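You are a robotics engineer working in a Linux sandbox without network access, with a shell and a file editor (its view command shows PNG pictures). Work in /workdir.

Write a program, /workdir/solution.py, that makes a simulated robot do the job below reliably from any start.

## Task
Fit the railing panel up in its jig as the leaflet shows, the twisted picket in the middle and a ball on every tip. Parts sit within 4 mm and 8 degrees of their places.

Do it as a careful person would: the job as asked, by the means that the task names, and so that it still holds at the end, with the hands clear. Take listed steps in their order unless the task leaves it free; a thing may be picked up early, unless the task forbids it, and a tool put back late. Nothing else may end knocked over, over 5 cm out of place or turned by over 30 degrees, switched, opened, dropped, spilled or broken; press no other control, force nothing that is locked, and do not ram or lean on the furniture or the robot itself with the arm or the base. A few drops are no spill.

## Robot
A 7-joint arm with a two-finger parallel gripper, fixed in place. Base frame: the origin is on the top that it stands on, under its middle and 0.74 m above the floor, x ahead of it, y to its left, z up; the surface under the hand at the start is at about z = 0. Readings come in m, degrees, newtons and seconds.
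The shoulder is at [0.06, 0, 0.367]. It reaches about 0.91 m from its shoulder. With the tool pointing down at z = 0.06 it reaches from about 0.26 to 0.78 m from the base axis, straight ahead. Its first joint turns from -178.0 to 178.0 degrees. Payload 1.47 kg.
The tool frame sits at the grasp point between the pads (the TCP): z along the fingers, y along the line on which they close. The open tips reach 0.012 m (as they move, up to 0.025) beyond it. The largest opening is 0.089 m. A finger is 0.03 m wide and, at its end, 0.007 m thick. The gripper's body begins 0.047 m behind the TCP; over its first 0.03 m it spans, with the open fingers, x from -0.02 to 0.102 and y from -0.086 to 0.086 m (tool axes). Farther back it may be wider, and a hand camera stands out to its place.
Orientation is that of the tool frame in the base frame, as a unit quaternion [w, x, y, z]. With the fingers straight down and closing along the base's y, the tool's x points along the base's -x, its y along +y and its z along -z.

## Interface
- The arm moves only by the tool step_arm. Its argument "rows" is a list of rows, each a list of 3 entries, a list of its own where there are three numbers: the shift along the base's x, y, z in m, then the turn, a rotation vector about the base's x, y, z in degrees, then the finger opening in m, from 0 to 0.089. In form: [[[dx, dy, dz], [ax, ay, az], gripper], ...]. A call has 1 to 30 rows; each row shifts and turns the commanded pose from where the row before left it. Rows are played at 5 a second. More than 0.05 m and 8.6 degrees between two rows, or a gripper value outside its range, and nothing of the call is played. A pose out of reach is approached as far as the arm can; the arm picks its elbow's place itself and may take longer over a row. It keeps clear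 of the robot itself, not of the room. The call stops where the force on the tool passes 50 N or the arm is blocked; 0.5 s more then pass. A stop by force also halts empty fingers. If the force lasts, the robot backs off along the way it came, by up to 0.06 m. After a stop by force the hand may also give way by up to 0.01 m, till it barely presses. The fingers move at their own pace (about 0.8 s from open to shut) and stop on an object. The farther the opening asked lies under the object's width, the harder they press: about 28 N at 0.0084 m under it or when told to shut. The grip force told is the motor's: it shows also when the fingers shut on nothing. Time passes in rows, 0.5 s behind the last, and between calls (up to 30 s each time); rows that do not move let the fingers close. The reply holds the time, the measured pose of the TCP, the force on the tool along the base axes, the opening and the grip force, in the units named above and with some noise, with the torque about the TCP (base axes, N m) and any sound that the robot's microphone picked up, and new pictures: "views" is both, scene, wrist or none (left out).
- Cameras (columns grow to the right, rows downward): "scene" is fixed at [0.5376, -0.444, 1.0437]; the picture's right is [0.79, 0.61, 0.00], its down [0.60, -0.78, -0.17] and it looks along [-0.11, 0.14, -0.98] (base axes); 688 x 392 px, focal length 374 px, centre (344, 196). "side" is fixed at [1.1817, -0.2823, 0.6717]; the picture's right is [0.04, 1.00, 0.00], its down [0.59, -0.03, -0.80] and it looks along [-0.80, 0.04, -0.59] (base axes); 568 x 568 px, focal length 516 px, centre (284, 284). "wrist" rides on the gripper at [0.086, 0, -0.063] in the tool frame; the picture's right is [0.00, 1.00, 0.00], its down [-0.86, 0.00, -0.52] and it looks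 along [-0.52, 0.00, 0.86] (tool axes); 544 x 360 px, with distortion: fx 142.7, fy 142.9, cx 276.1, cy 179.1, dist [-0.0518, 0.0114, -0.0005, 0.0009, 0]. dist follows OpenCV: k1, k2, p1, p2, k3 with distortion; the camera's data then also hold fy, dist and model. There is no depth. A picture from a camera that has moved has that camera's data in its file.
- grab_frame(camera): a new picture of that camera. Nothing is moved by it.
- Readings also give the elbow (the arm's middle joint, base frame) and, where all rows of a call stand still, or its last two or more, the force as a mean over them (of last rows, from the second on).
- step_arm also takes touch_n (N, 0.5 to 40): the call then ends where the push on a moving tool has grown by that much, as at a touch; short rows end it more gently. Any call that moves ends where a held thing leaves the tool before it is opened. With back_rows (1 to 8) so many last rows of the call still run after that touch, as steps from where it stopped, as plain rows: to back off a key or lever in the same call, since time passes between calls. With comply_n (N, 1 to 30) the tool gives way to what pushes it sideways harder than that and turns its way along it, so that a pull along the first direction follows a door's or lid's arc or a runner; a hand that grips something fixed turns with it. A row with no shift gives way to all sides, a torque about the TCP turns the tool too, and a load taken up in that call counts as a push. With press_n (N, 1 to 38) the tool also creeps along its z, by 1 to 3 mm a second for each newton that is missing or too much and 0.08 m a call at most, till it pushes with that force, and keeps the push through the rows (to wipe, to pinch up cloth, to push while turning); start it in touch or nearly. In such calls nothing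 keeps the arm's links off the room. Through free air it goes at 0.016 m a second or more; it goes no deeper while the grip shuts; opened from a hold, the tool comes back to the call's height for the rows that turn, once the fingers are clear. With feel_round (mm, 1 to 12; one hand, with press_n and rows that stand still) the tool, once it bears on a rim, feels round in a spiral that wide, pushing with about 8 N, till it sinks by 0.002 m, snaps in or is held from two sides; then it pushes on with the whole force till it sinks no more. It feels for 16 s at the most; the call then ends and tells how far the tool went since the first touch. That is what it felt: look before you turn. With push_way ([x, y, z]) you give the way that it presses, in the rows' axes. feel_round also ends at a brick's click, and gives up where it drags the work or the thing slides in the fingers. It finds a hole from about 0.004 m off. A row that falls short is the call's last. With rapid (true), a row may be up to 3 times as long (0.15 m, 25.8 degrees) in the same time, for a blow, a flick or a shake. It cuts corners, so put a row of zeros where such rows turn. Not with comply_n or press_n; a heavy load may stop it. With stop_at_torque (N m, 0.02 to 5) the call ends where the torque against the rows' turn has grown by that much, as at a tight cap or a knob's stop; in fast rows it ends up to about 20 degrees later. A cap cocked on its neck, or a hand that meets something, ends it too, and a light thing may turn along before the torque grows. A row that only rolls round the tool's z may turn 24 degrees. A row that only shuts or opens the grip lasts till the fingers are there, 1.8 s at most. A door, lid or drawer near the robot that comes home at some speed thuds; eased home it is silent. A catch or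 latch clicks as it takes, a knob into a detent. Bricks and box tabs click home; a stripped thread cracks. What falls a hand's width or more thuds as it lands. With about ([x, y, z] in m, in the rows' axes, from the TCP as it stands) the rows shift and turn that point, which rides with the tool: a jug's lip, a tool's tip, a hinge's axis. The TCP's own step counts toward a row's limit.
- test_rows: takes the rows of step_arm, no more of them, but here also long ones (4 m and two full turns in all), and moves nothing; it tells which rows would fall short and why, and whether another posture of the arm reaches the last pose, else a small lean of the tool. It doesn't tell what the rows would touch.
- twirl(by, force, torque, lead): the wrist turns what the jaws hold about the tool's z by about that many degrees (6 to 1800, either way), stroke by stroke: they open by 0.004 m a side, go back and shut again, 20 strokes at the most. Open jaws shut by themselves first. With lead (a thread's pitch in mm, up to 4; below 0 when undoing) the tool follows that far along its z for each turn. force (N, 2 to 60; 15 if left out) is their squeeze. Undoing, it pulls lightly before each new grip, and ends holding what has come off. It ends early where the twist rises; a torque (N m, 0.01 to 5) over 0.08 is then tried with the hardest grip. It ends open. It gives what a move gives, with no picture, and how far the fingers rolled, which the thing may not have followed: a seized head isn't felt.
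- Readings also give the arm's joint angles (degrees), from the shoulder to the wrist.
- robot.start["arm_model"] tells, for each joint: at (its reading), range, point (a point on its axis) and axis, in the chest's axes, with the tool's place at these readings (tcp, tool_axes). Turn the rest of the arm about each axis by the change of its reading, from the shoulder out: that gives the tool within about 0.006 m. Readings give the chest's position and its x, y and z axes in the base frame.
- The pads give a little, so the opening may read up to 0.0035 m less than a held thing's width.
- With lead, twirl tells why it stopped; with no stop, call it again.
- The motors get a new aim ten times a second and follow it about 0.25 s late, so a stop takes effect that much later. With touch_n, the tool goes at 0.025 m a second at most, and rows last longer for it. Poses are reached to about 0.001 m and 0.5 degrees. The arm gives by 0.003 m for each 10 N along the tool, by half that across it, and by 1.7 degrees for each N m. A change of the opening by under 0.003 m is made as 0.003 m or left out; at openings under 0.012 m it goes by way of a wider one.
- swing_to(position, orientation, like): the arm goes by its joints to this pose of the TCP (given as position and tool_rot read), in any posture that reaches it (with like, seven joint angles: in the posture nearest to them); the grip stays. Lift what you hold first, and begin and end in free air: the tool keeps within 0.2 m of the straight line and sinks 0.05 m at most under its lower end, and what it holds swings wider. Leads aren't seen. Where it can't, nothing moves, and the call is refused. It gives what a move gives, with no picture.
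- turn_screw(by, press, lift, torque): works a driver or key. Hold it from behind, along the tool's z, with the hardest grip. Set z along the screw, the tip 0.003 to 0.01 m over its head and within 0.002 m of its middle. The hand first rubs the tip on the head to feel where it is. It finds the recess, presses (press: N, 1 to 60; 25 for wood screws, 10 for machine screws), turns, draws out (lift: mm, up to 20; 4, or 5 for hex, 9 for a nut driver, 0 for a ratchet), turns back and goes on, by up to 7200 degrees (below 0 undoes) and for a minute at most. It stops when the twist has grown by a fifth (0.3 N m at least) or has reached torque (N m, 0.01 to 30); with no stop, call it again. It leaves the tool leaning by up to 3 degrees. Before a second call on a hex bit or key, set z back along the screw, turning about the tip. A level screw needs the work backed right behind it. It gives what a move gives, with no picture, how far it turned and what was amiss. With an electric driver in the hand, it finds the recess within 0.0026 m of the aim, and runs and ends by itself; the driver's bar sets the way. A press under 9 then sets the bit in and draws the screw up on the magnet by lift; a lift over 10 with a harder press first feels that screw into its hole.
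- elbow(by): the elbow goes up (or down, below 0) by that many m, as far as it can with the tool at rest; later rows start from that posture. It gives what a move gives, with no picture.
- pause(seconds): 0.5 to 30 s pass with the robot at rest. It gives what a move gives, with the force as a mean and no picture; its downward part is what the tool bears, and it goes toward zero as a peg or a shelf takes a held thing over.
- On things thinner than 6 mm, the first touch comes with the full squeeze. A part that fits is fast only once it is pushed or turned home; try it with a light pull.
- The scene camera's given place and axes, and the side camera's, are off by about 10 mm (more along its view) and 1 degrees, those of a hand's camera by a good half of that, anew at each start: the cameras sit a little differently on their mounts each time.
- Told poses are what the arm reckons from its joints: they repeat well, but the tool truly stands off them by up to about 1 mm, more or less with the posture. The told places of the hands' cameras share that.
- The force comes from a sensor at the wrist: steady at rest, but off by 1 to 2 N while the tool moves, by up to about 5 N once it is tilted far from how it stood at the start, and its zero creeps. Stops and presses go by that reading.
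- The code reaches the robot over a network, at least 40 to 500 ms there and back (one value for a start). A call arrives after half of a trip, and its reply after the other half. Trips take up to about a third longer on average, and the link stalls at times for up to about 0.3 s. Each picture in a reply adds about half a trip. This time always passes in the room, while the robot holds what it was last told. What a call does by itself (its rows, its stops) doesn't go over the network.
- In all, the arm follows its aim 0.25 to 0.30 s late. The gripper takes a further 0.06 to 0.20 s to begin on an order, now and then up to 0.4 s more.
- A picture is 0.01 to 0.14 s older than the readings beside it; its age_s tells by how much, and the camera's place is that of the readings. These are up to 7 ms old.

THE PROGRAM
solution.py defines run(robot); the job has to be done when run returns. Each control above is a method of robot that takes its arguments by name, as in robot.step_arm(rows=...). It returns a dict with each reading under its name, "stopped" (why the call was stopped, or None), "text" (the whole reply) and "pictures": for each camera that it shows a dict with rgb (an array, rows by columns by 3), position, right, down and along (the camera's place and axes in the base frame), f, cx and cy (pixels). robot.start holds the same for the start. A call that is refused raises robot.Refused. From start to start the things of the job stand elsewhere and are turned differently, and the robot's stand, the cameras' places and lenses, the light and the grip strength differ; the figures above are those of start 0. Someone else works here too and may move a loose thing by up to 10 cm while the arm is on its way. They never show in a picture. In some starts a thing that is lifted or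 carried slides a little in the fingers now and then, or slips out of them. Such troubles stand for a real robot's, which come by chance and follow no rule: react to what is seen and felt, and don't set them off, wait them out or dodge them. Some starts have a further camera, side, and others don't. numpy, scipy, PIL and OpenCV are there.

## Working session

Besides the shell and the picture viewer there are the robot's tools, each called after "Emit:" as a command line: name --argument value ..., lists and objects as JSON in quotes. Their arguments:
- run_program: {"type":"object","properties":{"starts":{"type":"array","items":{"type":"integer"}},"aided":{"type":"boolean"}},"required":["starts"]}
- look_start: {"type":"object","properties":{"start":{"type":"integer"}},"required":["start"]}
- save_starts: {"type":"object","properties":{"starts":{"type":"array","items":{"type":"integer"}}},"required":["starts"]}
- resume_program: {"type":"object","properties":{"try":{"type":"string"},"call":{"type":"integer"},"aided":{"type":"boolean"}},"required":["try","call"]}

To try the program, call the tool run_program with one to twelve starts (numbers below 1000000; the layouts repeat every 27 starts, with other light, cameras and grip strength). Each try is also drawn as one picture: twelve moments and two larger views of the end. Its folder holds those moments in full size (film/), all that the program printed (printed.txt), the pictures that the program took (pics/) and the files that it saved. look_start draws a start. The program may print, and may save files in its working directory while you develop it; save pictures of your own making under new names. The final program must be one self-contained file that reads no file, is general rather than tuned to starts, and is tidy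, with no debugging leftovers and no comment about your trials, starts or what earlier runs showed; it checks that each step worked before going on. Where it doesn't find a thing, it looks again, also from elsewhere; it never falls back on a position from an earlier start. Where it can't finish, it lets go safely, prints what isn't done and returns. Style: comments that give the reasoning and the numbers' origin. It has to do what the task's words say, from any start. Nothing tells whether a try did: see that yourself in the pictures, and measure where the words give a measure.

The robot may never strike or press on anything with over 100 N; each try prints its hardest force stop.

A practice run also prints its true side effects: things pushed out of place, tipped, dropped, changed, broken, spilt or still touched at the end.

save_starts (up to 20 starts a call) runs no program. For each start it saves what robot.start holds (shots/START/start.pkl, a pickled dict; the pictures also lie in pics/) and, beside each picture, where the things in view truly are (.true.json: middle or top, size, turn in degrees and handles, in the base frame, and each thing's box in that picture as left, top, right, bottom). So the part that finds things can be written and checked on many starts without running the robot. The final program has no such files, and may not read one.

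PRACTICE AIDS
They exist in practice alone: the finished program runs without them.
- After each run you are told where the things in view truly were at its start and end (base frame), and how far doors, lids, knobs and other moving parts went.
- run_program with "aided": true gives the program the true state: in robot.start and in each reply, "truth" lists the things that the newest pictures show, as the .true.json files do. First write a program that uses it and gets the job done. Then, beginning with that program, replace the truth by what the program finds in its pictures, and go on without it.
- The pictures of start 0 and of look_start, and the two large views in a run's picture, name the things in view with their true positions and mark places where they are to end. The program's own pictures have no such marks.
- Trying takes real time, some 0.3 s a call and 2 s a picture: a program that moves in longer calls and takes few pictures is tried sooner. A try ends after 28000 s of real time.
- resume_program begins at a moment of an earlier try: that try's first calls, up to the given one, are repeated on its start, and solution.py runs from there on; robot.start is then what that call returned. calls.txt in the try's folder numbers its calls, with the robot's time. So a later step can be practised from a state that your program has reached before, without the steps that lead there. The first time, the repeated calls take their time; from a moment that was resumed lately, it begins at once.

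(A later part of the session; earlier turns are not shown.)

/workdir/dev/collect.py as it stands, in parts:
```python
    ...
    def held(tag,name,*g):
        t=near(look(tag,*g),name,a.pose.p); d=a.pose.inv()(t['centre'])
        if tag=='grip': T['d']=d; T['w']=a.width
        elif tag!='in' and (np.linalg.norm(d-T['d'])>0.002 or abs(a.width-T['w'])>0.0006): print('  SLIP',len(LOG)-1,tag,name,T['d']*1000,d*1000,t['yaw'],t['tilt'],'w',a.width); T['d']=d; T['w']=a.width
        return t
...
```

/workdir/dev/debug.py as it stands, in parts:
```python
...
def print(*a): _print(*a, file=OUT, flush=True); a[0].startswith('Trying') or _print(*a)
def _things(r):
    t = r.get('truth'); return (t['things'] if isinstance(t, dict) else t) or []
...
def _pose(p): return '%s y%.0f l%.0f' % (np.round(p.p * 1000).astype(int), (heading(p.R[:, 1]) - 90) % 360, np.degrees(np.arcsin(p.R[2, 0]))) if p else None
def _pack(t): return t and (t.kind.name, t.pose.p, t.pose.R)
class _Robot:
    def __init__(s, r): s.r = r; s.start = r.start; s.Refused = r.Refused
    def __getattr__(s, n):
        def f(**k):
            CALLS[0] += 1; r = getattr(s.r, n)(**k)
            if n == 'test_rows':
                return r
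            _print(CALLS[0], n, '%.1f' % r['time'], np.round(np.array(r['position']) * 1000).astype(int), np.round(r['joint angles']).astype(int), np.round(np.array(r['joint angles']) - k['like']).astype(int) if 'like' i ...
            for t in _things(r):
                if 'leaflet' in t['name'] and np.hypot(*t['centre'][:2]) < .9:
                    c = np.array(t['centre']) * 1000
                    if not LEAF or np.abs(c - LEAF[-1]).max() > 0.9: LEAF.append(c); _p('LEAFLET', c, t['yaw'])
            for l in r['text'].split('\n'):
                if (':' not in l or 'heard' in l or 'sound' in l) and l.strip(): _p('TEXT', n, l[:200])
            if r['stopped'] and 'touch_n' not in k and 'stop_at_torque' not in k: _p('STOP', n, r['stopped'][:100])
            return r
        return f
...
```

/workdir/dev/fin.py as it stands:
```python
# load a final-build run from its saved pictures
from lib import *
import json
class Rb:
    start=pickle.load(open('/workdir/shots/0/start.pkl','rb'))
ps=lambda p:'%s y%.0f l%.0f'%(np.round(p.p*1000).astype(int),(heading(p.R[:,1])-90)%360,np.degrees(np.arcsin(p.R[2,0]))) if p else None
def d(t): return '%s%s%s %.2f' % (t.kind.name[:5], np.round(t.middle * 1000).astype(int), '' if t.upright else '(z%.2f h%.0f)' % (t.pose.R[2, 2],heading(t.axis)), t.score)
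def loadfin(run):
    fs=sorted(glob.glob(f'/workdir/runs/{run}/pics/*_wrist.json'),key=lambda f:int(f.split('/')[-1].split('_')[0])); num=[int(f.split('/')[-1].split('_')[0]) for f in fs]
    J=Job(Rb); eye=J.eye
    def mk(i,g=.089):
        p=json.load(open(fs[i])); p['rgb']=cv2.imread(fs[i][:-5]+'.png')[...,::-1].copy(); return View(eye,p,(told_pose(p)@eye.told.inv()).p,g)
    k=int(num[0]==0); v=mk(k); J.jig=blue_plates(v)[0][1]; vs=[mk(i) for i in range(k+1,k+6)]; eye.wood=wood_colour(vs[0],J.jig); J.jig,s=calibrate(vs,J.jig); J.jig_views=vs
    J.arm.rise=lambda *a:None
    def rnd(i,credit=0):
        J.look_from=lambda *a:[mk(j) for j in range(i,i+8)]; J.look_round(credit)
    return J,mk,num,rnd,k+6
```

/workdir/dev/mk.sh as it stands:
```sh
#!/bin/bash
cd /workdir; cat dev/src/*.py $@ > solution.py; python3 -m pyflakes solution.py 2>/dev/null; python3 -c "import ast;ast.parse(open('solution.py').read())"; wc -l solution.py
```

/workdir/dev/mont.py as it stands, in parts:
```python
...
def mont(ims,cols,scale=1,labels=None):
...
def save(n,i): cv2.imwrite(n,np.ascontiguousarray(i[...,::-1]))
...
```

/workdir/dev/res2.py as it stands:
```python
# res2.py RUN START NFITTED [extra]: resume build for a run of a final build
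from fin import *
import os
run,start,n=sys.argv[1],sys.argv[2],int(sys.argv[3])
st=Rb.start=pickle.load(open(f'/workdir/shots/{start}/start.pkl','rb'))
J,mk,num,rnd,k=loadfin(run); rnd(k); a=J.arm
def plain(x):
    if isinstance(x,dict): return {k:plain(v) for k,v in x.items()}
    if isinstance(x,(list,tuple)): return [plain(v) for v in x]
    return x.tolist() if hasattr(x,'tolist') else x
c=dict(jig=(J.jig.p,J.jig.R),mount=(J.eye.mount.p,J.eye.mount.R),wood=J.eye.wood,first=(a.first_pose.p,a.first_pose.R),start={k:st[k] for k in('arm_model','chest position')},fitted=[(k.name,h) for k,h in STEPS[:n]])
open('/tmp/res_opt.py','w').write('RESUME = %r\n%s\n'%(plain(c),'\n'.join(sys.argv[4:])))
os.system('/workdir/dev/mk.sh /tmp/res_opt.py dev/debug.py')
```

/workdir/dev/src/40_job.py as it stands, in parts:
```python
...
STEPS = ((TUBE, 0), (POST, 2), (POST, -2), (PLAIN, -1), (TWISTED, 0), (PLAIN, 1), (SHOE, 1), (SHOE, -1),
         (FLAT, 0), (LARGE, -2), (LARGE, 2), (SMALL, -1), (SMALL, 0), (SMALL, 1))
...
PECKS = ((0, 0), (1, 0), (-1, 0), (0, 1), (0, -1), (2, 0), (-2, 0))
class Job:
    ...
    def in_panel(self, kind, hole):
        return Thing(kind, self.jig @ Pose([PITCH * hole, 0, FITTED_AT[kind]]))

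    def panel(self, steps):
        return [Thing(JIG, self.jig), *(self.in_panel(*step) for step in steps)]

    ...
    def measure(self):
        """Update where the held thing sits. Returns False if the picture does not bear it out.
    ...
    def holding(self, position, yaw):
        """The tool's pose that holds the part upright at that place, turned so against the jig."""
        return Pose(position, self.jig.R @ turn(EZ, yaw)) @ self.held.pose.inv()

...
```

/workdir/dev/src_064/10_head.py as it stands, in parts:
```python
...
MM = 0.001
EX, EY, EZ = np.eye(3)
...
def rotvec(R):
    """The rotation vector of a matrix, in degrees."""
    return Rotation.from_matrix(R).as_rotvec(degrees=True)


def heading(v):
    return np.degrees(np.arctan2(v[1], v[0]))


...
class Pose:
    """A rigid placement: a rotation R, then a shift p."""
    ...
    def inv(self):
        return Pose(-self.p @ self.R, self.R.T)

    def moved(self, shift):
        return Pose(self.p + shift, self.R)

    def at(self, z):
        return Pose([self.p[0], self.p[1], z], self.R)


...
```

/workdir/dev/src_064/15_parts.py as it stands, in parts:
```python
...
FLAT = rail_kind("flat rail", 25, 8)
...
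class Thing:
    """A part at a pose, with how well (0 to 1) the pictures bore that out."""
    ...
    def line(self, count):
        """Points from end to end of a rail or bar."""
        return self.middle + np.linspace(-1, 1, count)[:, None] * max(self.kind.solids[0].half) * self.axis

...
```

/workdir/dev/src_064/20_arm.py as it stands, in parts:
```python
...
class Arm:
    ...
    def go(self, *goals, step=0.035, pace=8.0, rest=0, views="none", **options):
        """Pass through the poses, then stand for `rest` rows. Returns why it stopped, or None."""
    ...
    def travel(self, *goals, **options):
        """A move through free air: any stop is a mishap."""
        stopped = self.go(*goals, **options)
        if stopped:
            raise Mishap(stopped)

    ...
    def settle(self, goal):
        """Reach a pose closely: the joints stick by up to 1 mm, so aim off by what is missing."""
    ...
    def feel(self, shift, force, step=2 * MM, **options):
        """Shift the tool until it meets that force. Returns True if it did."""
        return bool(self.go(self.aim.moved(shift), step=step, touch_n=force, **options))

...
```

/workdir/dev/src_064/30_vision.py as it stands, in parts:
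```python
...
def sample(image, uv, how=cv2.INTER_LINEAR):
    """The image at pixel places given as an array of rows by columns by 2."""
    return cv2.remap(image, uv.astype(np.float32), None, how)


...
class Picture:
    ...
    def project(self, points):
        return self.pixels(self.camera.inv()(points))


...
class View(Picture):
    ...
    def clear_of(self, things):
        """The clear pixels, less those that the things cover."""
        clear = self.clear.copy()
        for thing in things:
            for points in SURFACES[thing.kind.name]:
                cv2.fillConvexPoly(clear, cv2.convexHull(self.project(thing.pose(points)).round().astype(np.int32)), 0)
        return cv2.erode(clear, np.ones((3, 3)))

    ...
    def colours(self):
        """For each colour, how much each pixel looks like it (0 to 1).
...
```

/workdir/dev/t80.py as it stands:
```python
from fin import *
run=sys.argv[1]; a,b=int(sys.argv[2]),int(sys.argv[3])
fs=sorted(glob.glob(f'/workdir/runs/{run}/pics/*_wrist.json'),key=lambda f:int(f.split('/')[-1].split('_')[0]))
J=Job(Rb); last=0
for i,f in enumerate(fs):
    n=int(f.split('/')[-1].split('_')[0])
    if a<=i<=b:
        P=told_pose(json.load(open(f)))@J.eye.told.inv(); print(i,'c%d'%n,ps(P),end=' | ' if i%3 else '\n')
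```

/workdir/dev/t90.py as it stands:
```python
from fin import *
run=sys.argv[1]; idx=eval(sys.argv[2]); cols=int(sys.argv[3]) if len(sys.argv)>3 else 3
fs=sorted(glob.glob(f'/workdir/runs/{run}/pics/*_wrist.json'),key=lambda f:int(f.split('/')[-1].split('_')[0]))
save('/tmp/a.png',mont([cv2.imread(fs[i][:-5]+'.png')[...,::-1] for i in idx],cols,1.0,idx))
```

Emit:
run_program --starts '[260,261,262,263,264,265]'

```text
start 260: the program ran to its end; ended at 811 s after 406 calls; force stops 0; side effects: none; picture: runs/067_start260/film.png
truly, at the start (base frame, m): punched tube rail middle [0.379, -0.368, 0.01], turned -7.0 degrees; punched flat rail middle [0.433, -0.434, 0.016], turned -1.0 degrees; end post middle [0.17, -0.374, 0.098], turned 0.0 degrees; end post middle [0.17, -0.324, 0.098], turned 0.0 degrees; plain picket middle [0.17, -0.274, 0.094], turned 0.0 degrees; twisted picket middle [0.17, -0.224, 0.094], turned 0.0 degrees; plain picket middle [0.17, -0.174, 0.094], turned 0.0 degrees; cast picket shoe middle [0.715, -0.265, 0.012], turned 7.0 degrees; cast picket shoe middle [0.741, -0.336, 0.012], turned 11.0 degrees; large ball finial middle [0.596, -0.369, 0.026], turned 9.0 degrees; small ball finial middle [0.556, -0.19, 0.02], turned 15.0 degrees; small ball finial middle [0.672, -0.317, 0.02], turned -21.0 degrees; small ball finial middle [0.672, -0.193, 0.02], turned 10.0 degrees; large ball finial middle [0.666, -0.433, 0.026], turned 35.0 degrees; leaflet middle [0.483, 0.042, 0.133], turned -11.0 degrees
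truly, at the end (base frame, m): punched tube rail middle [0.43, -0.264, 0.018], turned 0.0 degrees; punched flat rail middle [0.43, -0.264, 0.172], turned 0.0 degrees; end post middle [0.3, -0.264, 0.098], turned 3.0 degrees; end post middle [0.56, -0.265, 0.098], turned 3.0 degrees; plain picket middle [0.495, -0.264, 0.098], turned 2.0 degrees; twisted picket middle [0.43, -0.264, 0.098], turned 2.0 degrees; plain picket middle [0.365, -0.264, 0.098], turned 2.0 degrees; cast picket shoe middle [0.365, -0.264, 0.04], turned -90.0 degrees; cast picket shoe middle [0.495, -0.264, 0.04], turned -90.0 degrees; large ball finial middle [0.3, -0.265, 0.202], turned -88.0 degrees; small ball finial middle [0.365, -0.265, 0.196], turned -88.0 degrees; small ball finial middle [0.495, -0.265, 0.196], turned 2.0 degrees; small ball finial middle [0.43, -0.264, 0.196], turned -88.0 degrees; large ball finial middle [0.56, -0.265, 0.202], turned 1.0 degrees; leaflet middle [0.483, 0.042, 0.133], turned -11.0 degrees
The panel is fitted up.

start 261: the program ran to its end; ended at 885 s after 461 calls; force stops 0; side effects: none; picture: runs/067_start261/film.png
truly, at the start (base frame, m): punched tube rail middle [0.421, -0.374, 0.01], turned 5.0 degrees; punched flat rail middle [0.435, -0.455, 0.016], turned 5.0 degrees; end post middle [0.17, -0.374, 0.098], turned 0.0 degrees; end post middle [0.17, -0.324, 0.098], turned 0.0 degrees; plain picket middle [0.17, -0.274, 0.094], turned 0.0 degrees; twisted picket middle [0.17, -0.224, 0.094], turned 0.0 degrees; plain picket middle [0.17, -0.174, 0.094], turned 0.0 degrees; cast picket shoe middle [0.663, -0.383, 0.012], turned -9.0 degrees; cast picket shoe middle [0.719, -0.397, 0.012], turned -12.0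 degrees; large ball finial middle [0.643, -0.441, 0.026], turned 15.0 degrees; small ball finial middle [0.647, -0.23, 0.02], turned 17.0 degrees; small ball finial middle [0.63, -0.325, 0.02], turned -24.0 degrees; small ball finial middle [0.586, -0.168, 0.02], turned 4.0 degrees; large ball finial middle [0.688, -0.317, 0.026], turned -8.0 degrees; leaflet middle [0.478, 0.011, 0.133], turned -11.0 degrees
truly, at the end (base frame, m): punched tube rail middle [0.43, -0.264, 0.018], turned 0.0 degrees; punched flat rail middle [0.43, -0.264, 0.172], turned 0.0 degrees; end post middle [0.3, -0.264, 0.098], turned 2.0 degrees; end post middle [0.56, -0.264, 0.098], turned 3.0 degrees; plain picket middle [0.495, -0.264, 0.098], turned 2.0 degrees; twisted picket middle [0.43, -0.264, 0.098], turned 2.0 degrees; plain picket middle [0.365, -0.264, 0.098], turned 2.0 degrees; cast picket shoe middle [0.365, -0.264, 0.04], turned -90.0 degrees; cast picket shoe middle [0.495, -0.264, 0.04], turned -178.0 degrees; large ball finial middle [0.56, -0.264, 0.202], turned -90.0 degrees; small ball finial middle [0.495, -0.265, 0.196], turned 2.0 degrees; small ball finial middle [0.43, -0.265, 0.196], turned -88.0 degrees; small ball finial middle [0.365, -0.264, 0.196], turned -89.0 degrees; large ball finial middle [0.3, -0.264, 0.202], turned -87.0 degrees; leaflet middle [0.478, 0.011, 0.133], turned -11.0 degrees
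Trying again: the held thing left the tool; the commanded pose is now the measured one
Trying again: the shoe is not where it was
The panel is fitted up.

start 262: the simulator could not run this start; take another

start 263: the program ran to its end; ended at 901 s after 440 calls; force stops 0; side effects: none; picture: runs/067_start263/film.png
truly, at the start (base frame, m): punched tube rail middle [0.456, -0.366, 0.01], turned 0.0 degrees; punched flat rail middle [0.432, -0.404, 0.004], turned 0.0 degrees; end post middle [0.17, -0.374, 0.098], turned 0.0 degrees; end post middle [0.17, -0.324, 0.098], turned 0.0 degrees; plain picket middle [0.17, -0.274, 0.094], turned 0.0 degrees; twisted picket middle [0.17, -0.224, 0.094], turned 0.0 degrees; plain picket middle [0.17, -0.174, 0.094], turned 0.0 degrees; cast picket shoe middle [0.646, -0.406, 0.012], turned -1.0 degrees; cast picket shoe middle [0.773, -0.354, 0.012], turned 7.0 degrees; large ball finial middle [0.665, -0.311, 0.026], turned 6.0 degrees; small ball finial middle [0.612, -0.157, 0.02], turned -11.0 degrees; small ball finial middle [0.685, -0.23, 0.02], turned -23.0 degrees; small ball finial middle [0.718, -0.182, 0.02], turned 26.0 degrees; large ball finial middle [0.736, -0.288, 0.026], turned -38.0 degrees; leaflet middle [0.492, 0.038, 0.133], turned 1.0 degrees
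truly, at the end (base frame, m): punched tube rail middle [0.43, -0.264, 0.018], turned 0.0 degrees; punched flat rail middle [0.43, -0.264, 0.172], turned 0.0 degrees; end post middle [0.3, -0.264, 0.098], turned 3.0 degrees; end post middle [0.56, -0.264, 0.098], turned 3.0 degrees; plain picket middle [0.495, -0.264, 0.098], turned 3.0 degrees; twisted picket middle [0.43, -0.264, 0.098], turned 3.0 degrees; plain picket middle [0.365, -0.264, 0.098], turned 3.0 degrees; cast picket shoe middle [0.365, -0.264, 0.04], turned -88.0 degrees; cast picket shoe middle [0.495, -0.264, 0.04], turned -87.0 degrees; large ball finial middle [0.3, -0.264, 0.202], turned -89.0 degrees; small ball finial middle [0.365, -0.264, 0.196], turned -88.0 degrees; small ball finial middle [0.495, -0.264, 0.196], turned -88.0 degrees; small ball finial middle [0.43, -0.264, 0.196], turned -88.0 degrees; large ball finial middle [0.56, -0.264, 0.202], turned -88.0 degrees; leaflet middle [0.492, 0.038, 0.133], turned 1.0 degrees
Trying again: the small ball is not where it was
The panel is fitted up.

start 264: the program ran to its end; ended at 893 s after 474 calls; force stops 0; side effects: none; picture: runs/067_start264/film.png
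truly, at the start (base frame, m): punched tube rail middle [0.423, -0.348, 0.01], turned -1.0 degrees; punched flat rail middle [0.429, -0.418, 0.016], turned -2.0 degrees; end post middle [0.17, -0.374, 0.098], turned 0.0 degrees; end post middle [0.17, -0.324, 0.098], turned 0.0 degrees; plain picket middle [0.17, -0.274, 0.094], turned 0.0 degrees; twisted picket middle [0.17, -0.224, 0.094], turned 0.0 degrees; plain picket middle [0.17, -0.174, 0.094], turned 0.0 degrees; cast picket shoe middle [0.659, -0.357, 0.012], turned -10.0 degrees; cast picket shoe middle [0.72, -0.484, 0.012], turned 5.0 degrees; large ball finial middle [0.665, -0.302, 0.026], turned 17.0 degrees; small ball finial middle [0.558, -0.151, 0.02], turned -18.0 degrees; small ball finial middle [0.776, -0.234, 0.02], turned 13.0 degrees; small ball finial middle [0.72, -0.206, 0.02], turned 38.0 degrees; large ball finial middle [0.759, -0.307, 0.026], turned -17.0 degrees
truly, at the end (base frame, m): punched tube rail middle [0.429, -0.264, 0.018], turned 0.0 degrees; punched flat rail middle [0.43, -0.264, 0.172], turned 0.0 degrees; end post middle [0.3, -0.264, 0.098], turned 2.0 degrees; end post middle [0.56, -0.264, 0.098], turned 2.0 degrees; plain picket middle [0.495, -0.264, 0.098], turned 2.0 degrees; twisted picket middle [0.43, -0.264, 0.098], turned 3.0 degrees; plain picket middle [0.365, -0.264, 0.098], turned 2.0 degrees; cast picket shoe middle [0.364, -0.264, 0.04], turned -90.0 degrees; cast picket shoe middle [0.494, -0.264, 0.04], turned -87.0 degrees; large ball finial middle [0.56, -0.265, 0.202], turned -89.0 degrees; small ball finial middle [0.365, -0.265, 0.196], turned -88.0 degrees; small ball finial middle [0.495, -0.264, 0.196], turned -88.0 degrees;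 small ball finial middle [0.43, -0.264, 0.196], turned -87.0 degrees; large ball finial middle [0.3, -0.265, 0.202], turned -88.0 degrees
Trying again: stopped in row 1: the held thing left the tool; the commanded pose is now the measured one
The panel is fitted up.

start 265: the program ran to its end; ended at 1121 s after 467 calls; force stops 6, the hardest at 169 N; side effects: none; picture: runs/067_start265/film.png
truly, at the start (base frame, m): punched tube rail middle [0.419, -0.347, 0.01], turned -5.0 degrees; punched flat rail middle [0.51, -0.445, 0.015], turned 1.0 degrees; end post middle [0.17, -0.374, 0.098], turned 0.0 degrees; end post middle [0.17, -0.324, 0.098], turned 0.0 degrees; plain picket middle [0.17, -0.274, 0.094], turned 0.0 degrees; twisted picket middle [0.17, -0.224, 0.094], turned 0.0 degrees; plain picket middle [0.17, -0.174, 0.094], turned 0.0 degrees; cast picket shoe middle [0.638, -0.386, 0.012], turned 38.0 degrees; cast picket shoe middle [0.759, -0.359, 0.012], turned 2.0 degrees; large ball finial middle [0.651, -0.308, 0.026], turned -26.0 degrees; small ball finial middle [0.562, -0.165, 0.02], turned -20.0 degrees; small ball finial middle [0.695, -0.224, 0.02], turned 4.0 degrees; small ball finial middle [0.606, -0.156, 0.02], turned 1.0 degrees; large ball finial middle [0.782, -0.269, 0.026], turned -17.0 degrees; leaflet middle [0.482, 0.003, 0.133], turned 3.0 degrees
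truly, at the end (base frame, m): punched tube rail middle [0.43, -0.264, 0.018], turned 0.0 degrees; punched flat rail middle [0.462, -0.449, 0.102], turned 1.0 degrees; end post middle [0.299, -0.264, 0.098], turned 0.0 degrees; end post middle [0.56, -0.265, 0.098], turned 0.0 degrees; plain picket middle [0.493, -0.265, 0.098], turned 0.0 degrees; twisted picket middle [0.426, -0.45, 0.066], turned 1.0 degrees; plain picket middle [0.363, -0.264, 0.098], turned 0.0 degrees; cast picket shoe middle [0.364, -0.264, 0.04], turned 0.0 degrees; cast picket shoe middle [0.494, -0.265, 0.04], turned -90.0 degrees; large ball finial middle [0.572, -0.366, 0.026], turned -30.0 degrees; small ball finial middle [0.562, -0.165, 0.02], turned -20.0 degrees; small ball finial middle [0.695, -0.224, 0.02], turned 4.0 degrees; small ball finial middle [0.606, -0.156, 0.02], turned 1.0 degrees; large ball finial middle [0.671, -0.165, 0.026], turned -28.0 degrees
Trying again: the flat rail sits badly in the jaws
Trying again: stopped in row 4: the force on the tool passed its limit at 50 N (the readings are from after the stop); the commanded pose is now the measured one
Trying again: stopped in row 5: the force on the tool passed its limit at 81 N (the readings are from after the stop); the commanded pose is now the measured one
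Trying again: stopped in row 4: the force on the tool passed its limit at 74 N (the readings are from after the stop); the commanded pose is now the measured one
Trying again: stopped in row 4: the force on the tool passed its limit at 71 N (the readings are from after the stop); the commanded pose is now the measured one
Trying again: stopped in row 4: the force on the tool passed its limit at 169 N (the readings are from after the stop); the commanded pose is now the measured one
Trying again: stopped in row 3: the force on the tool passed its limit at 61 N (the readings are from after the stop); the commanded pose is now the measured one
Trying again: stopped in row 3: the arm was blocked (hand on something outside); the commanded pose is now the measured one
Trying again: stopped in row 3: the arm was blocked (hand on something outside); the commanded pose is now the measured one
Stopped: the next part is nowhere to be seen
Not fitted: flat rail, large ball, large ball, small ball, small ball, small ball
```

View /workdir/runs/067_start265/film.png

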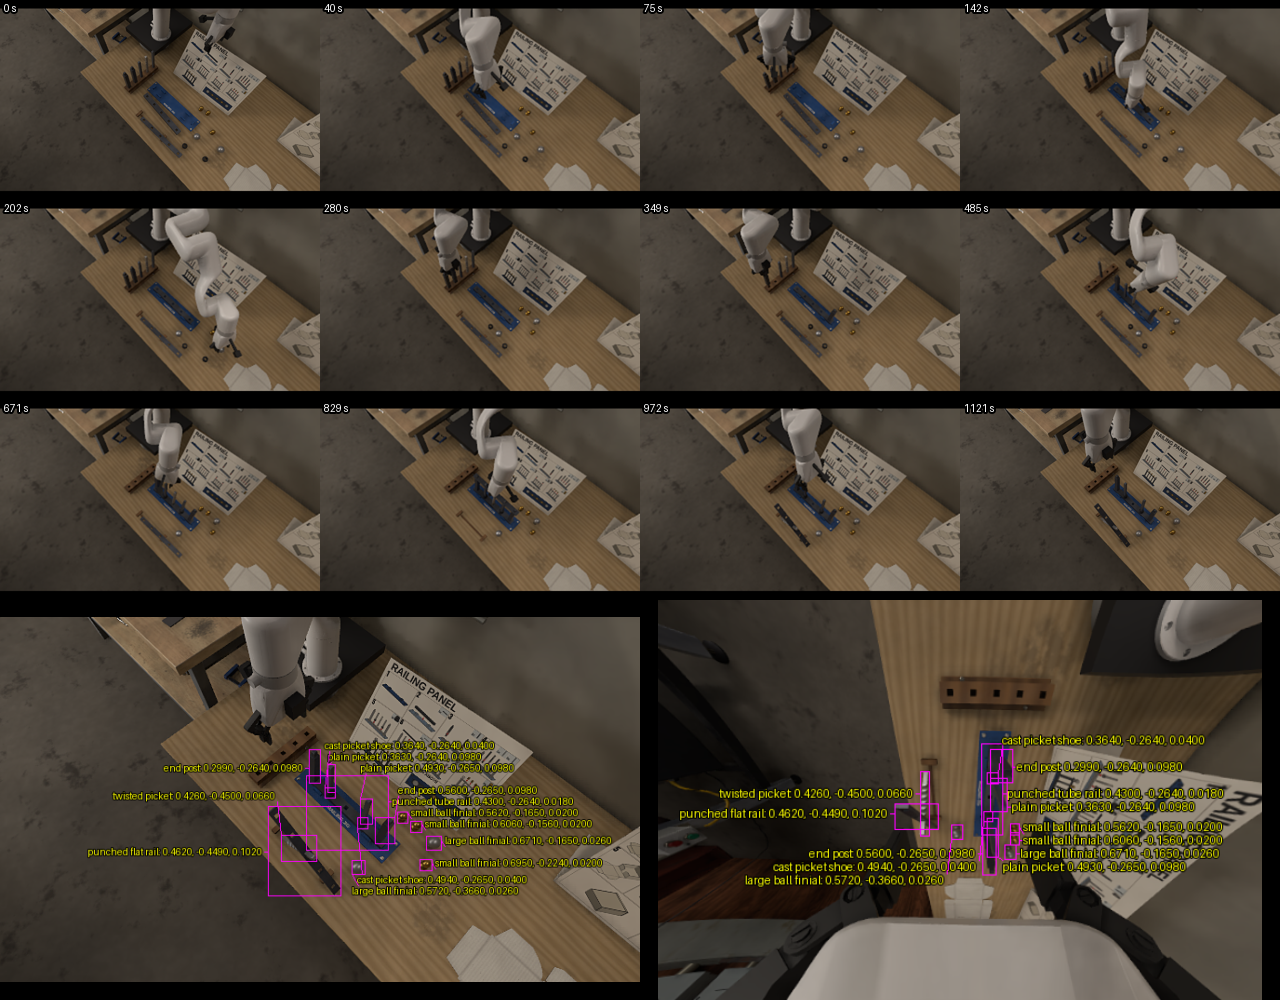

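```bash
cd /workdir/dev && export OMP_NUM_THREADS=1 && python3 t80.py 067_start265 50 125; ls ../runs | tail -7; awk '$2>560 && $2<860' ../runs/067_start265/calls.txt | awk '{printf "%s %s %s; ",$1,$2,substr($4,1,2)}'
```

```text
50 c237 [ 168 -272  221] y0 l8 | 51 c239 [ 168 -272  161] y0 l8
52 c246 [ 492 -323  235] y360 l8 | 53 c258 [ 492 -265  270] y90 l-0 | 54 c262 [ 508 -365  145] y144 l-0
55 c263 [ 510 -366   84] y144 l-0 | 56 c265 [ 510 -366   25] y144 l-0 | 57 c271 [ 492 -264  278] y30 l0
58 c281 [ 493 -264  270] y90 l0 | 59 c287 [ 637 -386  145] y149 l-0 | 60 c288 [ 637 -386   85] y149 l-0
61 c291 [ 637 -386   25] y149 l-0 | 62 c298 [ 362 -263  278] y30 l-0 | 63 c313 [ 363 -264  270] y90 l0
64 c318 [ 510 -446  156] y181 l-0 | 65 c319 [ 510 -445   96] y181 l-0 | 66 c321 [ 510 -445   37] y181 l-0
67 c326 [ 430 -264  233] y180 l-3 | 68 c362 [ 430 -265  231] y180 l-4 | 69 c436 [ 428 -264  270] y90 l0
70 c439 [ 429 -225  281] y90 l0 | 71 c443 [ 428 -335  250] y90 l-15 | 72 c447 [ 469 -344  300] y180 l20
73 c449 [ 639 -224  301] y180 l25 | 74 c451 [ 638 -425  300] y180 l25 | 75 c453 [ 707 -244  300] y90 l20
76 c456 [ 428 -284  301] y90 l20 | 77 c458 [ 269 -334  280] y180 l-0 | 78 c460 [ 269 -364  280] y135 l-0
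79 c462 [ 277 -333  280] y0 l0 | 80 c466 [ 409 -274  281] y180 l20 | 81 c468 [ 579 -154  281] y180 l25
82 c470 [ 578 -354  281] y180 l25 | 83 c473 [ 648 -175  280] y90 l20 | 84 c476 [ 368 -214  281] y90 l20
85 c478 [ 209 -264  260] y180 l0 | 86 c480 [ 208 -295  260] y135 l0 | 87 c482 [ 218 -263  260] y0 l0
88 c486 [ 429 -304  281] y180 l20 | 89 c488 [ 598 -185  281] y180 l25 | 90 c490 [ 598 -385  281] y180 l25
91 c492 [ 668 -204  280] y90 l20 | 92 c495 [ 388 -244  281] y90 l20 | 93 c497 [ 230 -294  261] y180 l0
94 c499 [ 228 -324  260] y135 l-0 | 95 c501 [ 238 -293  260] y360 l0 | 96 c504 [ 469 -344  300] y180 l20
97 c507 [ 639 -224  301] y180 l25 | 98 c509 [ 638 -425  301] y180 l25 | 99 c511 [ 708 -244  301] y90 l20
100 c514 [ 428 -284  301] y90 l20 | 101 c516 [ 270 -334  281] y180 l-0 | 102 c518 [ 268 -364  280] y135 l-0
103 c520 [ 278 -333  280] y0 l0 | 064_start259
066_start255
067_start260
067_start261
067_start263
067_start264
067_start265
223 561.8 st; 224 564.4 st; 225 566.4 st; 226 569.2 st; 227 572.8 sw; 228 574.3 st; 229 576.6 st; 230 578.9 st; 231 583.7 st; 232 585.2 st; 233 591.9 st; 234 594.2 st; 235 596.2 st; 236 597.9 st; 237 599.9 sw; 238 601.5 st; 239 604.0 st; 240 605.9 sw; 241 608.2 sw; 242 610.2 st; 243 611.9 st; 244 614.5 st; 245 616.7 st; 246 618.4 st; 247 621.8 st; 248 624.4 st; 249 626.4 st; 250 629.3 st; 251 631.3 sw; 252 633.4 sw; 253 635.5 sw; 254 637.0 st; 255 639.3 st; 256 641.0 st; 257 642.8 st; 258 645.2 st; 259 653.7 st; 260 658.5 st; 261 660.0 st; 262 667.0 st; 263 669.0 st; 264 671.0 st; 265 672.5 st; 266 674.3 sw; 267 675.9 st; 268 678.0 st; 269 680.3 sw; 270 682.6 sw; 271 684.6 st; 272 686.4 st; 273 688.8 st; 274 691.0 st; 275 694.6 st; 276 697.3 st; 277 699.3 st; 278 701.6 st; 279 704.6 sw; 280 706.9 st; 281 708.8 st; 282 712.3 st; 283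 713.8 st; 284 715.5 st; 285 717.3 st; 286 719.0 st; 287 720.7 st; 288 723.9 st; 289 725.5 st; 290 727.4 st; 291 729.2 st; 292 731.0 st; 293 732.8 st; 294 736.3 st; 295 737.9 st; 296 739.6 st; 297 741.4 st; 298 744.8 st; 299 746.3 st; 300 748.0 st; 301 749.7 st; 302 753.2 st; 303 754.7 st; 304 756.5 st; 305 758.1 st; 306 761.5 st; 307 763.0 st; 308 764.8 st; 309 766.4 st; 310 770.0 st; 311 771.6 st; 312 773.0 st; 313 774.4 sw; 314 776.0 st; 315 778.1 st; 316 779.8 st; 317 781.4 st; 318 783.2 st; 319 784.9 st; 320 786.3 st; 321 788.1 st; 322 789.7 st; 323 791.5 st; 324 793.3 st; 325 794.6 st; 326 796.3 st; 327 798.2 st; 328 799.9 st; 329 801.9 st; 330 803.2 st; 331 805.1 st; 332 806.8 st; 333 808.5 st; 334 812.0 st; 335 813.5 st; 336 815.2 st; 337 816.9 st; 338 820.6 st; 339 822.1 st; 340 824.1 st; 341 825.9 st; 342 829.3 st; 343 830.9 st; 344 832.6 st; 345 834.3 st; 346 837.9 st; 347 839.5 st; 348 841.6 st; 349 843.0 st; 350 844.9 sw; 351 846.6 sw; 352 848.5 st; 353 850.2 st; 354 851.6 st; 355 852.9 sw; 356 854.8 st; 357 856.5 st; 358 858.0 st; 359 859.5 sw; 
```

```bash
cd /workdir/dev && export OMP_NUM_THREADS=1 && python3 t90.py 067_start265 "[47,48,53,58,63,66,67,68,69,70,72,79]"; python3 t80.py 067_start265 30 50
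```

```text
30 c132 [ 168 -322  225] y360 l0
31 c134 [ 168 -323  165] y360 l0 | 32 c141 [ 558 -323  234] y360 l0 | 33 c154 [ 558 -264  270] y90 l0
34 c158 [ 169 -373  284] y360 l0 | 35 c160 [ 168 -373  224] y360 l0 | 36 c165 [ 168 -373  165] y360 l0
37 c171 [ 298 -322  234] y360 l-0 | 38 c182 [ 298 -264  270] y90 l-0 | 39 c185 [ 169 -172  283] y360 l35
40 c186 [ 169 -172  223] y360 l35 | 41 c192 [ 169 -173  163] y360 l35 | 42 c197 [ 363 -203  235] y360 l36
43 c209 [ 363 -264  270] y90 l0 | 44 c212 [ 169 -223  290] y360 l22 | 45 c213 [ 169 -222  230] y360 l22
46 c215 [ 169 -222  170] y360 l22 | 47 c222 [ 428 -203  242] y360 l22 | 48 c233 [ 428 -264  270] y90 l0
49 c236 [ 168 -273  281] y360 l8 | 50 c237 [ 168 -272  221] y0 l8 | 
```

View /tmp/a.png

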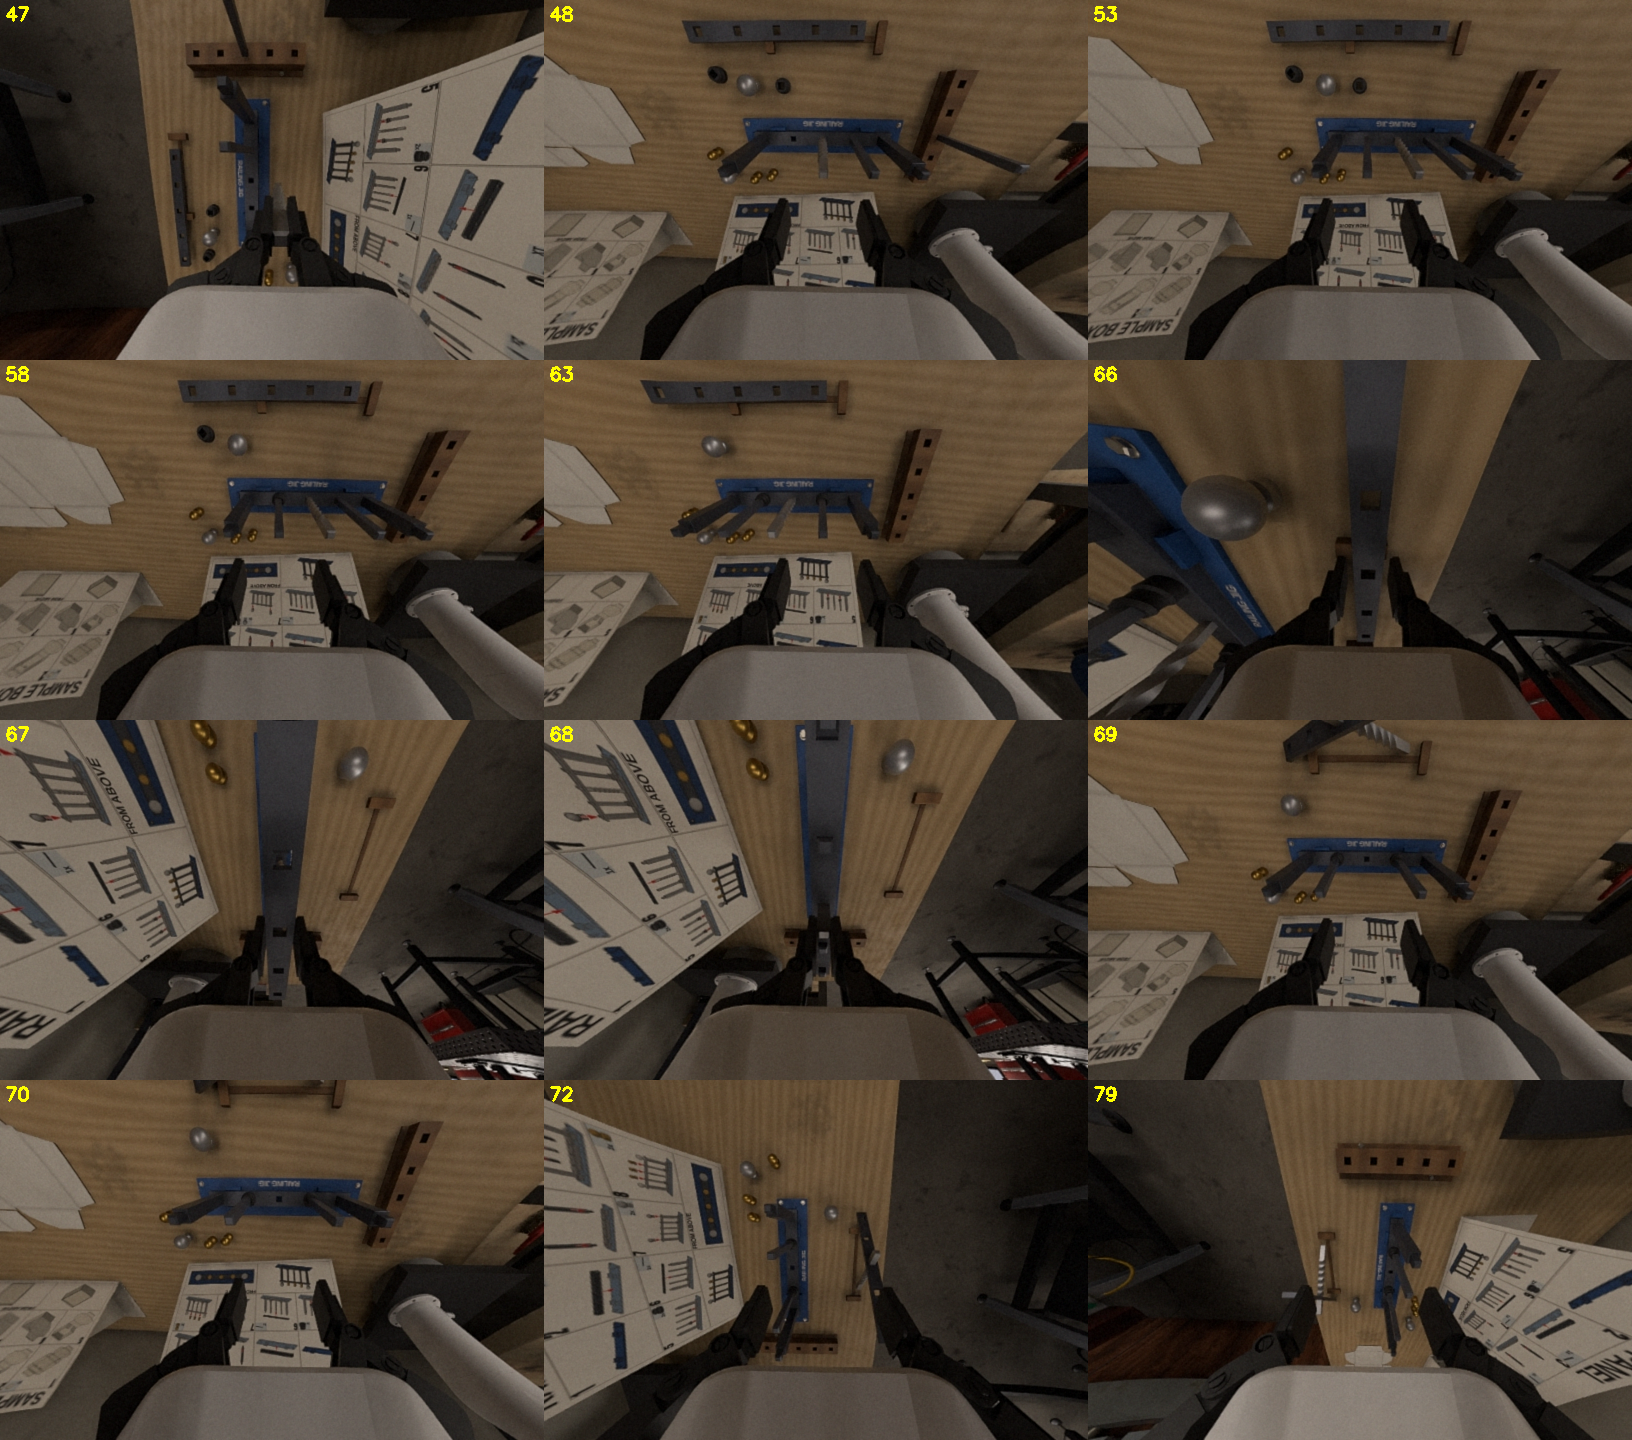

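```bash
cd /workdir/dev && export OMP_NUM_THREADS=1 && cat > hook265.py <<'E'


def run(robot):
    R = RESUME
    robot.start.update({k: v for k, v in R['start'].items() if k not in robot.start})
    s = Job(_Robot(robot)) if False else _Job(_Robot(robot))
    s.jig = Pose(*R['jig']); s.eye.mount = Pose(*R['mount']); s.eye.wood = np.array(R['wood'], np.float32); s.arm.first_pose = Pose(*R['first'])
    a = s.arm; a.opening = 0.0; goal = s.in_panel(FLAT, 0).pose.p
    s.held = Thing(FLAT, a.pose.inv() @ Pose(goal + 0.04 * EZ, s.jig.R))
    def show(tag):
        r = a.reply
        _p(tag, _pose(a.pose), 'w%.1f' % (a.width * 1000), np.array(r['wrist_force']), np.array(r['wrist_torque']) * 100, r['stopped'])
        a.go(rest=1, views='both')
        _p('     ', [(t['name'][:9], np.round(np.array(t['centre']) * 1000).astype(int).tolist(), t['tilt']) for t in _things(a.reply) if any(k in t['name'] for k in ('flat', 'post', 'plain', 'twisted'))])
    show('start')
    g0 = s.held.pose; _p(s.measure(), (s.held.pose.p - g0.p) * 1000, rotvec(s.held.pose.R @ g0.R.T), s.jig.p * 1000, heading(s.jig.R[:, 0]))
    home = s.holding(goal, 0)
    for peck in PECKS[:4]:
        above = home.moved(s.jig.R @ [*(1.5 * MM * np.array(peck)), 0.028])
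        a.settle(above); show('above')
        a.feel(-0.036 * EZ, 8); show('felt %.1f' % ((a.pose.p[2] - home.p[2]) * 1000))
        a.travel(a.aim.at(above.p[2]), step=0.01); show('lifted')
E
echo
```

```text
(no output)
```

Emit:
save_starts --starts '[265]'

```text
shots/265: start.pkl, pics/000_scene.true.json, pics/000_wrist.true.json, pics/000_side.true.json
```

```bash
cd /workdir/dev && export OMP_NUM_THREADS=1 && python3 res2.py 067_start265 265 8 && cat hook265.py >> ../solution.py && sed -i 's/^class _Robot:/class _Robot:/' ../solution.py
```

```text
2181 solution.py
```

Emit:
resume_program --try "067_start265" --call 280 --aided true

```text
start 265: the program ran to its end; ended at 767 s after 33 calls; force stops 1, the hardest at 50 N; side effects: none; picture: runs/069_start265/film.png
truly, at the start (base frame, m): punched tube rail middle [0.419, -0.347, 0.01], turned -5.0 degrees; punched flat rail middle [0.51, -0.445, 0.015], turned 1.0 degrees; end post middle [0.17, -0.374, 0.098], turned 0.0 degrees; end post middle [0.17, -0.324, 0.098], turned 0.0 degrees; plain picket middle [0.17, -0.274, 0.094], turned 0.0 degrees; twisted picket middle [0.17, -0.224, 0.094], turned 0.0 degrees; plain picket middle [0.17, -0.174, 0.094], turned 0.0 degrees; cast picket shoe middle [0.638, -0.386, 0.012], turned 38.0 degrees; cast picket shoe middle [0.759, -0.359, 0.012], turned 2.0 degrees; large ball finial middle [0.651, -0.308, 0.026], turned -26.0 degrees; small ball finial middle [0.562, -0.165, 0.02], turned -20.0 degrees; small ball finial middle [0.695, -0.224, 0.02], turned 4.0 degrees; small ball finial middle [0.606, -0.156, 0.02], turned 1.0 degrees; large ball finial middle [0.782, -0.269, 0.026], turned -17.0 degrees;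 leaflet middle [0.482, 0.003, 0.133], turned 3.0 degrees
truly, at the end (base frame, m): punched tube rail middle [0.43, -0.264, 0.018], turned 0.0 degrees; punched flat rail middle [0.423, -0.352, 0.004], turned 4.0 degrees; end post middle [0.299, -0.264, 0.098], turned 0.0 degrees; end post middle [0.56, -0.264, 0.098], turned 0.0 degrees; plain picket middle [0.495, -0.264, 0.098], turned 3.0 degrees; twisted picket middle [0.43, -0.264, 0.098], turned 0.0 degrees; plain picket middle [0.365, -0.264, 0.098], turned 2.0 degrees; cast picket shoe middle [0.365, -0.264, 0.04], turned 3.0 degrees; cast picket shoe middle [0.495, -0.265, 0.04], turned -87.0 degrees; large ball finial middle [0.572, -0.367, 0.026], turned -30.0 degrees; small ball finial middle [0.562, -0.165, 0.02], turned -20.0 degrees; small ball finial middle [0.695, -0.224, 0.02], turned 4.0 degrees; small ball finial middle [0.606, -0.156, 0.02], turned 1.0 degrees; large ball finial middle [0.671, -0.165, 0.026], turned -28.0 degrees; leaflet middle [0.482, 0.003, 0.133], turned 3.0 degrees
```

```bash
cd /workdir; d=$(ls -d runs/* | tail -1); echo $d; cut -c1-260 $d/dbg.txt
```

```text
runs/069_start265
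[c0 v-1] start [ 430 -264  233] y180 l-3 w24.8 [ 0.9  0.1 -4.6] [ 1. 13.  2.] None
[c1 v-1] LEAFLET [482.   3. 133.] 3.0
[c1 v-1]       [('punched f', [429, -264, 209], 0), ('end post', [299, -264, 98], 0), ('end post', [560, -264, 98], 0), ('plain pic', [495, -264, 98], 0), ('twisted p', [430, -264, 98], 0), ('plain pic', [365, -264, 98], 0)]
[c2 v-1] True [2.2 0.  0.1] [ 0.   1.2 -0.1] [ 428.4 -263.7   -0.2] -0.03563069874212091
[c3 v-1] above [ 428 -264  220] y180 l-4 w24.8 [ 0.9  0.1 -4.3] [ 0. 15.  2.] None
[c4 v-1]       [('punched f', [426, -264, 193], 2), ('end post', [299, -264, 98], 0), ('end post', [560, -264, 98], 0), ('plain pic', [495, -264, 98], 0), ('twisted p', [430, -264, 98], 0), ('plain pic', [365, -264, 98], 0)]
[c5 v-1] felt 29.0 [ 429 -265  222] y180 l-4 w0.0 [ 0.7 -0.2 -0.3] [ 6. 12.  1.] stopped in row 3: the force on the tool passed its limit at 50 N (the readings are from after the stop); the commanded pose is now the measured one
[c6 v-1]       [('punched f', [423, -352, 4], 0), ('end post', [299, -264, 98], 0), ('end post', [560, -264, 98], 0), ('plain pic', [495, -264, 98], 0), ('twisted p', [430, -264, 98], 0), ('plain pic', [365, -264, 98], 0)]
[c7 v-1] lifted [ 428 -264  220] y180 l-4 w0.0 [ 0.7  0.3 -0.4] [-3. 12.  1.] None
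[c8 v-1]       [('punched f', [423, -352, 4], 0), ('end post', [299, -264, 98], 0), ('end post', [560, -264, 98], 0), ('plain pic', [495, -264, 98], 0), ('twisted p', [430, -264, 98], 0), ('plain pic', [365, -264, 98], 0)]
[c10 v-1] above [ 430 -264  220] y180 l-4 w0.0 [ 0.7  0.1 -0.3] [ 1. 12.  2.] None
[c11 v-1]       [('punched f', [423, -352, 4], 0), ('end post', [299, -264, 98], 0), ('end post', [560, -264, 98], 0), ('plain pic', [495, -264, 98], 0), ('twisted p', [430, -264, 98], 0), ('plain pic', [365, -264, 98], 0)]
[c12 v-1] felt 18.9 [ 431 -265  212] y179 l-4 w0.0 [0.9 0.4 0.5] [-2. 14.  2.] stopped in row 8: the force on the tool changed by as much as was asked; the commanded pose now lies on the row's line, as far along as the tool got
[c13 v-1]       [('punched f', [423, -352, 4], 0), ('end post', [299, -264, 98], 0), ('end post', [560, -264, 98], 0), ('plain pic', [495, -264, 98], 0), ('twisted p', [430, -264, 98], 0), ('plain pic', [365, -264, 98], 0)]
[c14 v-1] lifted [ 430 -264  221] y179 l-4 w0.0 [ 0.6  0.2 -0.3] [-2. 10.  1.] None
[c15 v-1]       [('punched f', [423, -352, 4], 0), ('end post', [299, -264, 98], 0), ('end post', [560, -264, 98], 0), ('plain pic', [495, -264, 98], 0), ('twisted p', [430, -264, 98], 0), ('plain pic', [365, -264, 98], 0)]
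[c19 v-1] above [ 427 -265  221] y180 l-4 w0.0 [ 0.7  0.3 -0.4] [-3. 11.  1.] None
[c20 v-1]       [('punched f', [423, -352, 4], 0), ('end post', [299, -264, 98], 0), ('end post', [560, -264, 98], 0), ('plain pic', [495, -264, 98], 0), ('twisted p', [430, -264, 98], 0), ('plain pic', [365, -264, 98], 0)]
[c21 v-1] felt 19.2 [ 427 -265  212] y180 l-4 w0.0 [0.9 0.5 0.3] [-4. 15.  1.] stopped in row 9: the force on the tool changed by as much as was asked; the commanded pose now lies on the row's line, as far along as the tool got
[c22 v-1]       [('punched f', [423, -352, 4], 0), ('end post', [299, -264, 98], 0), ('end post', [560, -264, 98], 0), ('plain pic', [495, -264, 98], 0), ('twisted p', [430, -264, 98], 0), ('plain pic', [365, -264, 98], 0)]
[c23 v-1] lifted [ 427 -264  221] y180 l-4 w0.0 [ 0.8  0.4 -0.4] [-4. 14.  2.] None
[c24 v-1]       [('punched f', [423, -352, 4], 0), ('end post', [299, -264, 98], 0), ('end post', [560, -264, 98], 0), ('plain pic', [495, -264, 98], 0), ('twisted p', [430, -264, 98], 0), ('plain pic', [365, -264, 98], 0)]
[c28 v-1] above [ 428 -262  221] y180 l-4 w0.0 [ 1.   0.2 -0.3] [-1. 17.  2.] None
[c29 v-1]       [('punched f', [423, -352, 4], 0), ('end post', [299, -264, 98], 0), ('end post', [560, -264, 98], 0), ('plain pic', [495, -264, 98], 0), ('twisted p', [430, -264, 98], 0), ('plain pic', [365, -264, 98], 0)]
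[c30 v-1] felt 19.1 [ 430 -262  212] y180 l-3 w0.0 [1.  0.3 0.2] [-2. 17.  1.] stopped in row 9: the force on the tool changed by as much as was asked; the commanded pose now lies on the row's line, as far along as the tool got
[c31 v-1]       [('punched f', [423, -352, 4], 0), ('end post', [299, -264, 98], 0), ('end post', [560, -264, 98], 0), ('plain pic', [495, -264, 98], 0), ('twisted p', [429, -264, 98], 0), ('plain pic', [365, -264, 98], 0)]
[c32 v-1] lifted [ 428 -262  221] y180 l-3 w0.0 [ 0.8  0.4 -0.4] [-4. 14.  1.] None
[c33 v-1]       [('punched f', [423, -352, 4], 0), ('end post', [299, -264, 98], 0), ('end post', [560, -264, 98], 0), ('plain pic', [495, -264, 98], 0), ('twisted p', [430, -264, 98], 0), ('plain pic', [365, -264, 98], 0)]
```

```bash
cd /workdir/dev && export OMP_NUM_THREADS=1 && cat > t98.py <<'E'
from fin import *
J,mk,num,rnd,k=loadfin('064_start255'); rnd(k)
vs=[mk(i) for i in list(range(93,101))+list(range(104,112))]
# cross-section of the strip and of a block: where all views see brown
ims=[]
for x in (0.43,0.40,0.345,0.52):
    ys,zs=np.meshgrid(np.arange(-.47,-.39,.0005),np.arange(.03,-.01,-.0005)); P=np.dstack([x+0*ys,ys,zs]); L=[]
    for v in vs:
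        uv=v.project(P).astype(np.float32); c=sample(v.clear_of(J.panel(STEPS[:11])[1:]),uv); w=sample(v.colours['wood'],uv)
        if c.min()>.5: L.append(w)
    m=np.max(L,0) if L else 0*ys; m=np.mean(L,0); print(x,len(L))
    im=cv2.resize(np.dstack([m*255]*3).astype(np.uint8),None,fx=4,fy=4); 
    for z in (0,.005,.01,.015): cv2.line(im,(0,int((.03-z)/.0005*4)),(640,int((.03-z)/.0005*4)),(255,0,0),1)
    ims.append(im)
save('/tmp/a.png',mont(ims,2,1,list(range(4))))
E
python3 t98.py; grep -n "def refine_held" -A22 src/30_vision.py src/35_find.py | cut -d- -f3- | head -40
```

```text
0.43 9
0.4 10
0.345 11
0.52 9
src/30_vision.py:295:def refine_held(view, held, spread):
    """The same for a thing in the hand, its pose in the tool's frame. It moves in its own axes, about the TCP."""
    def fit(sunk, reaches=(2, 1.5, 1.5)):
        nudged = partial(nudge, held.pose @ Pose(-sunk * EZ), pivot=Pose(R=held.pose.R))
        x, support = adjust([view], held.kind, lambda x, view: view.eye.mount.inv() @ nudged(x), spread, reaches)
        return Thing(held.kind, nudged(x), support)

    # Where it was, slid down, and anywhere near. A wide search may catch edges in the background, so it comes last.
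    found = [*map(fit, (0, 0.004, 0.008) if held.kind in FITTINGS else (0,)), fit(0, (4, 3, 2, 1.5, 1.5))]
    return max(found, key=lambda thing: thing.score - 0.015 * found.index(thing))


def calibrate(views, jig):
    """Find the camera's true mount together with the jig, from views with the hand turned many ways.

    The told mount is off by some 6 mm and 0.6 degrees, far more than the holes forgive.
    """
    eye = views[0].eye

    def poses(x):
        return nudge(eye.mount, x[:6], Pose(eye.mount.p)), nudge(jig, x[6:], Pose(jig.p))

    def place(x, view):
```

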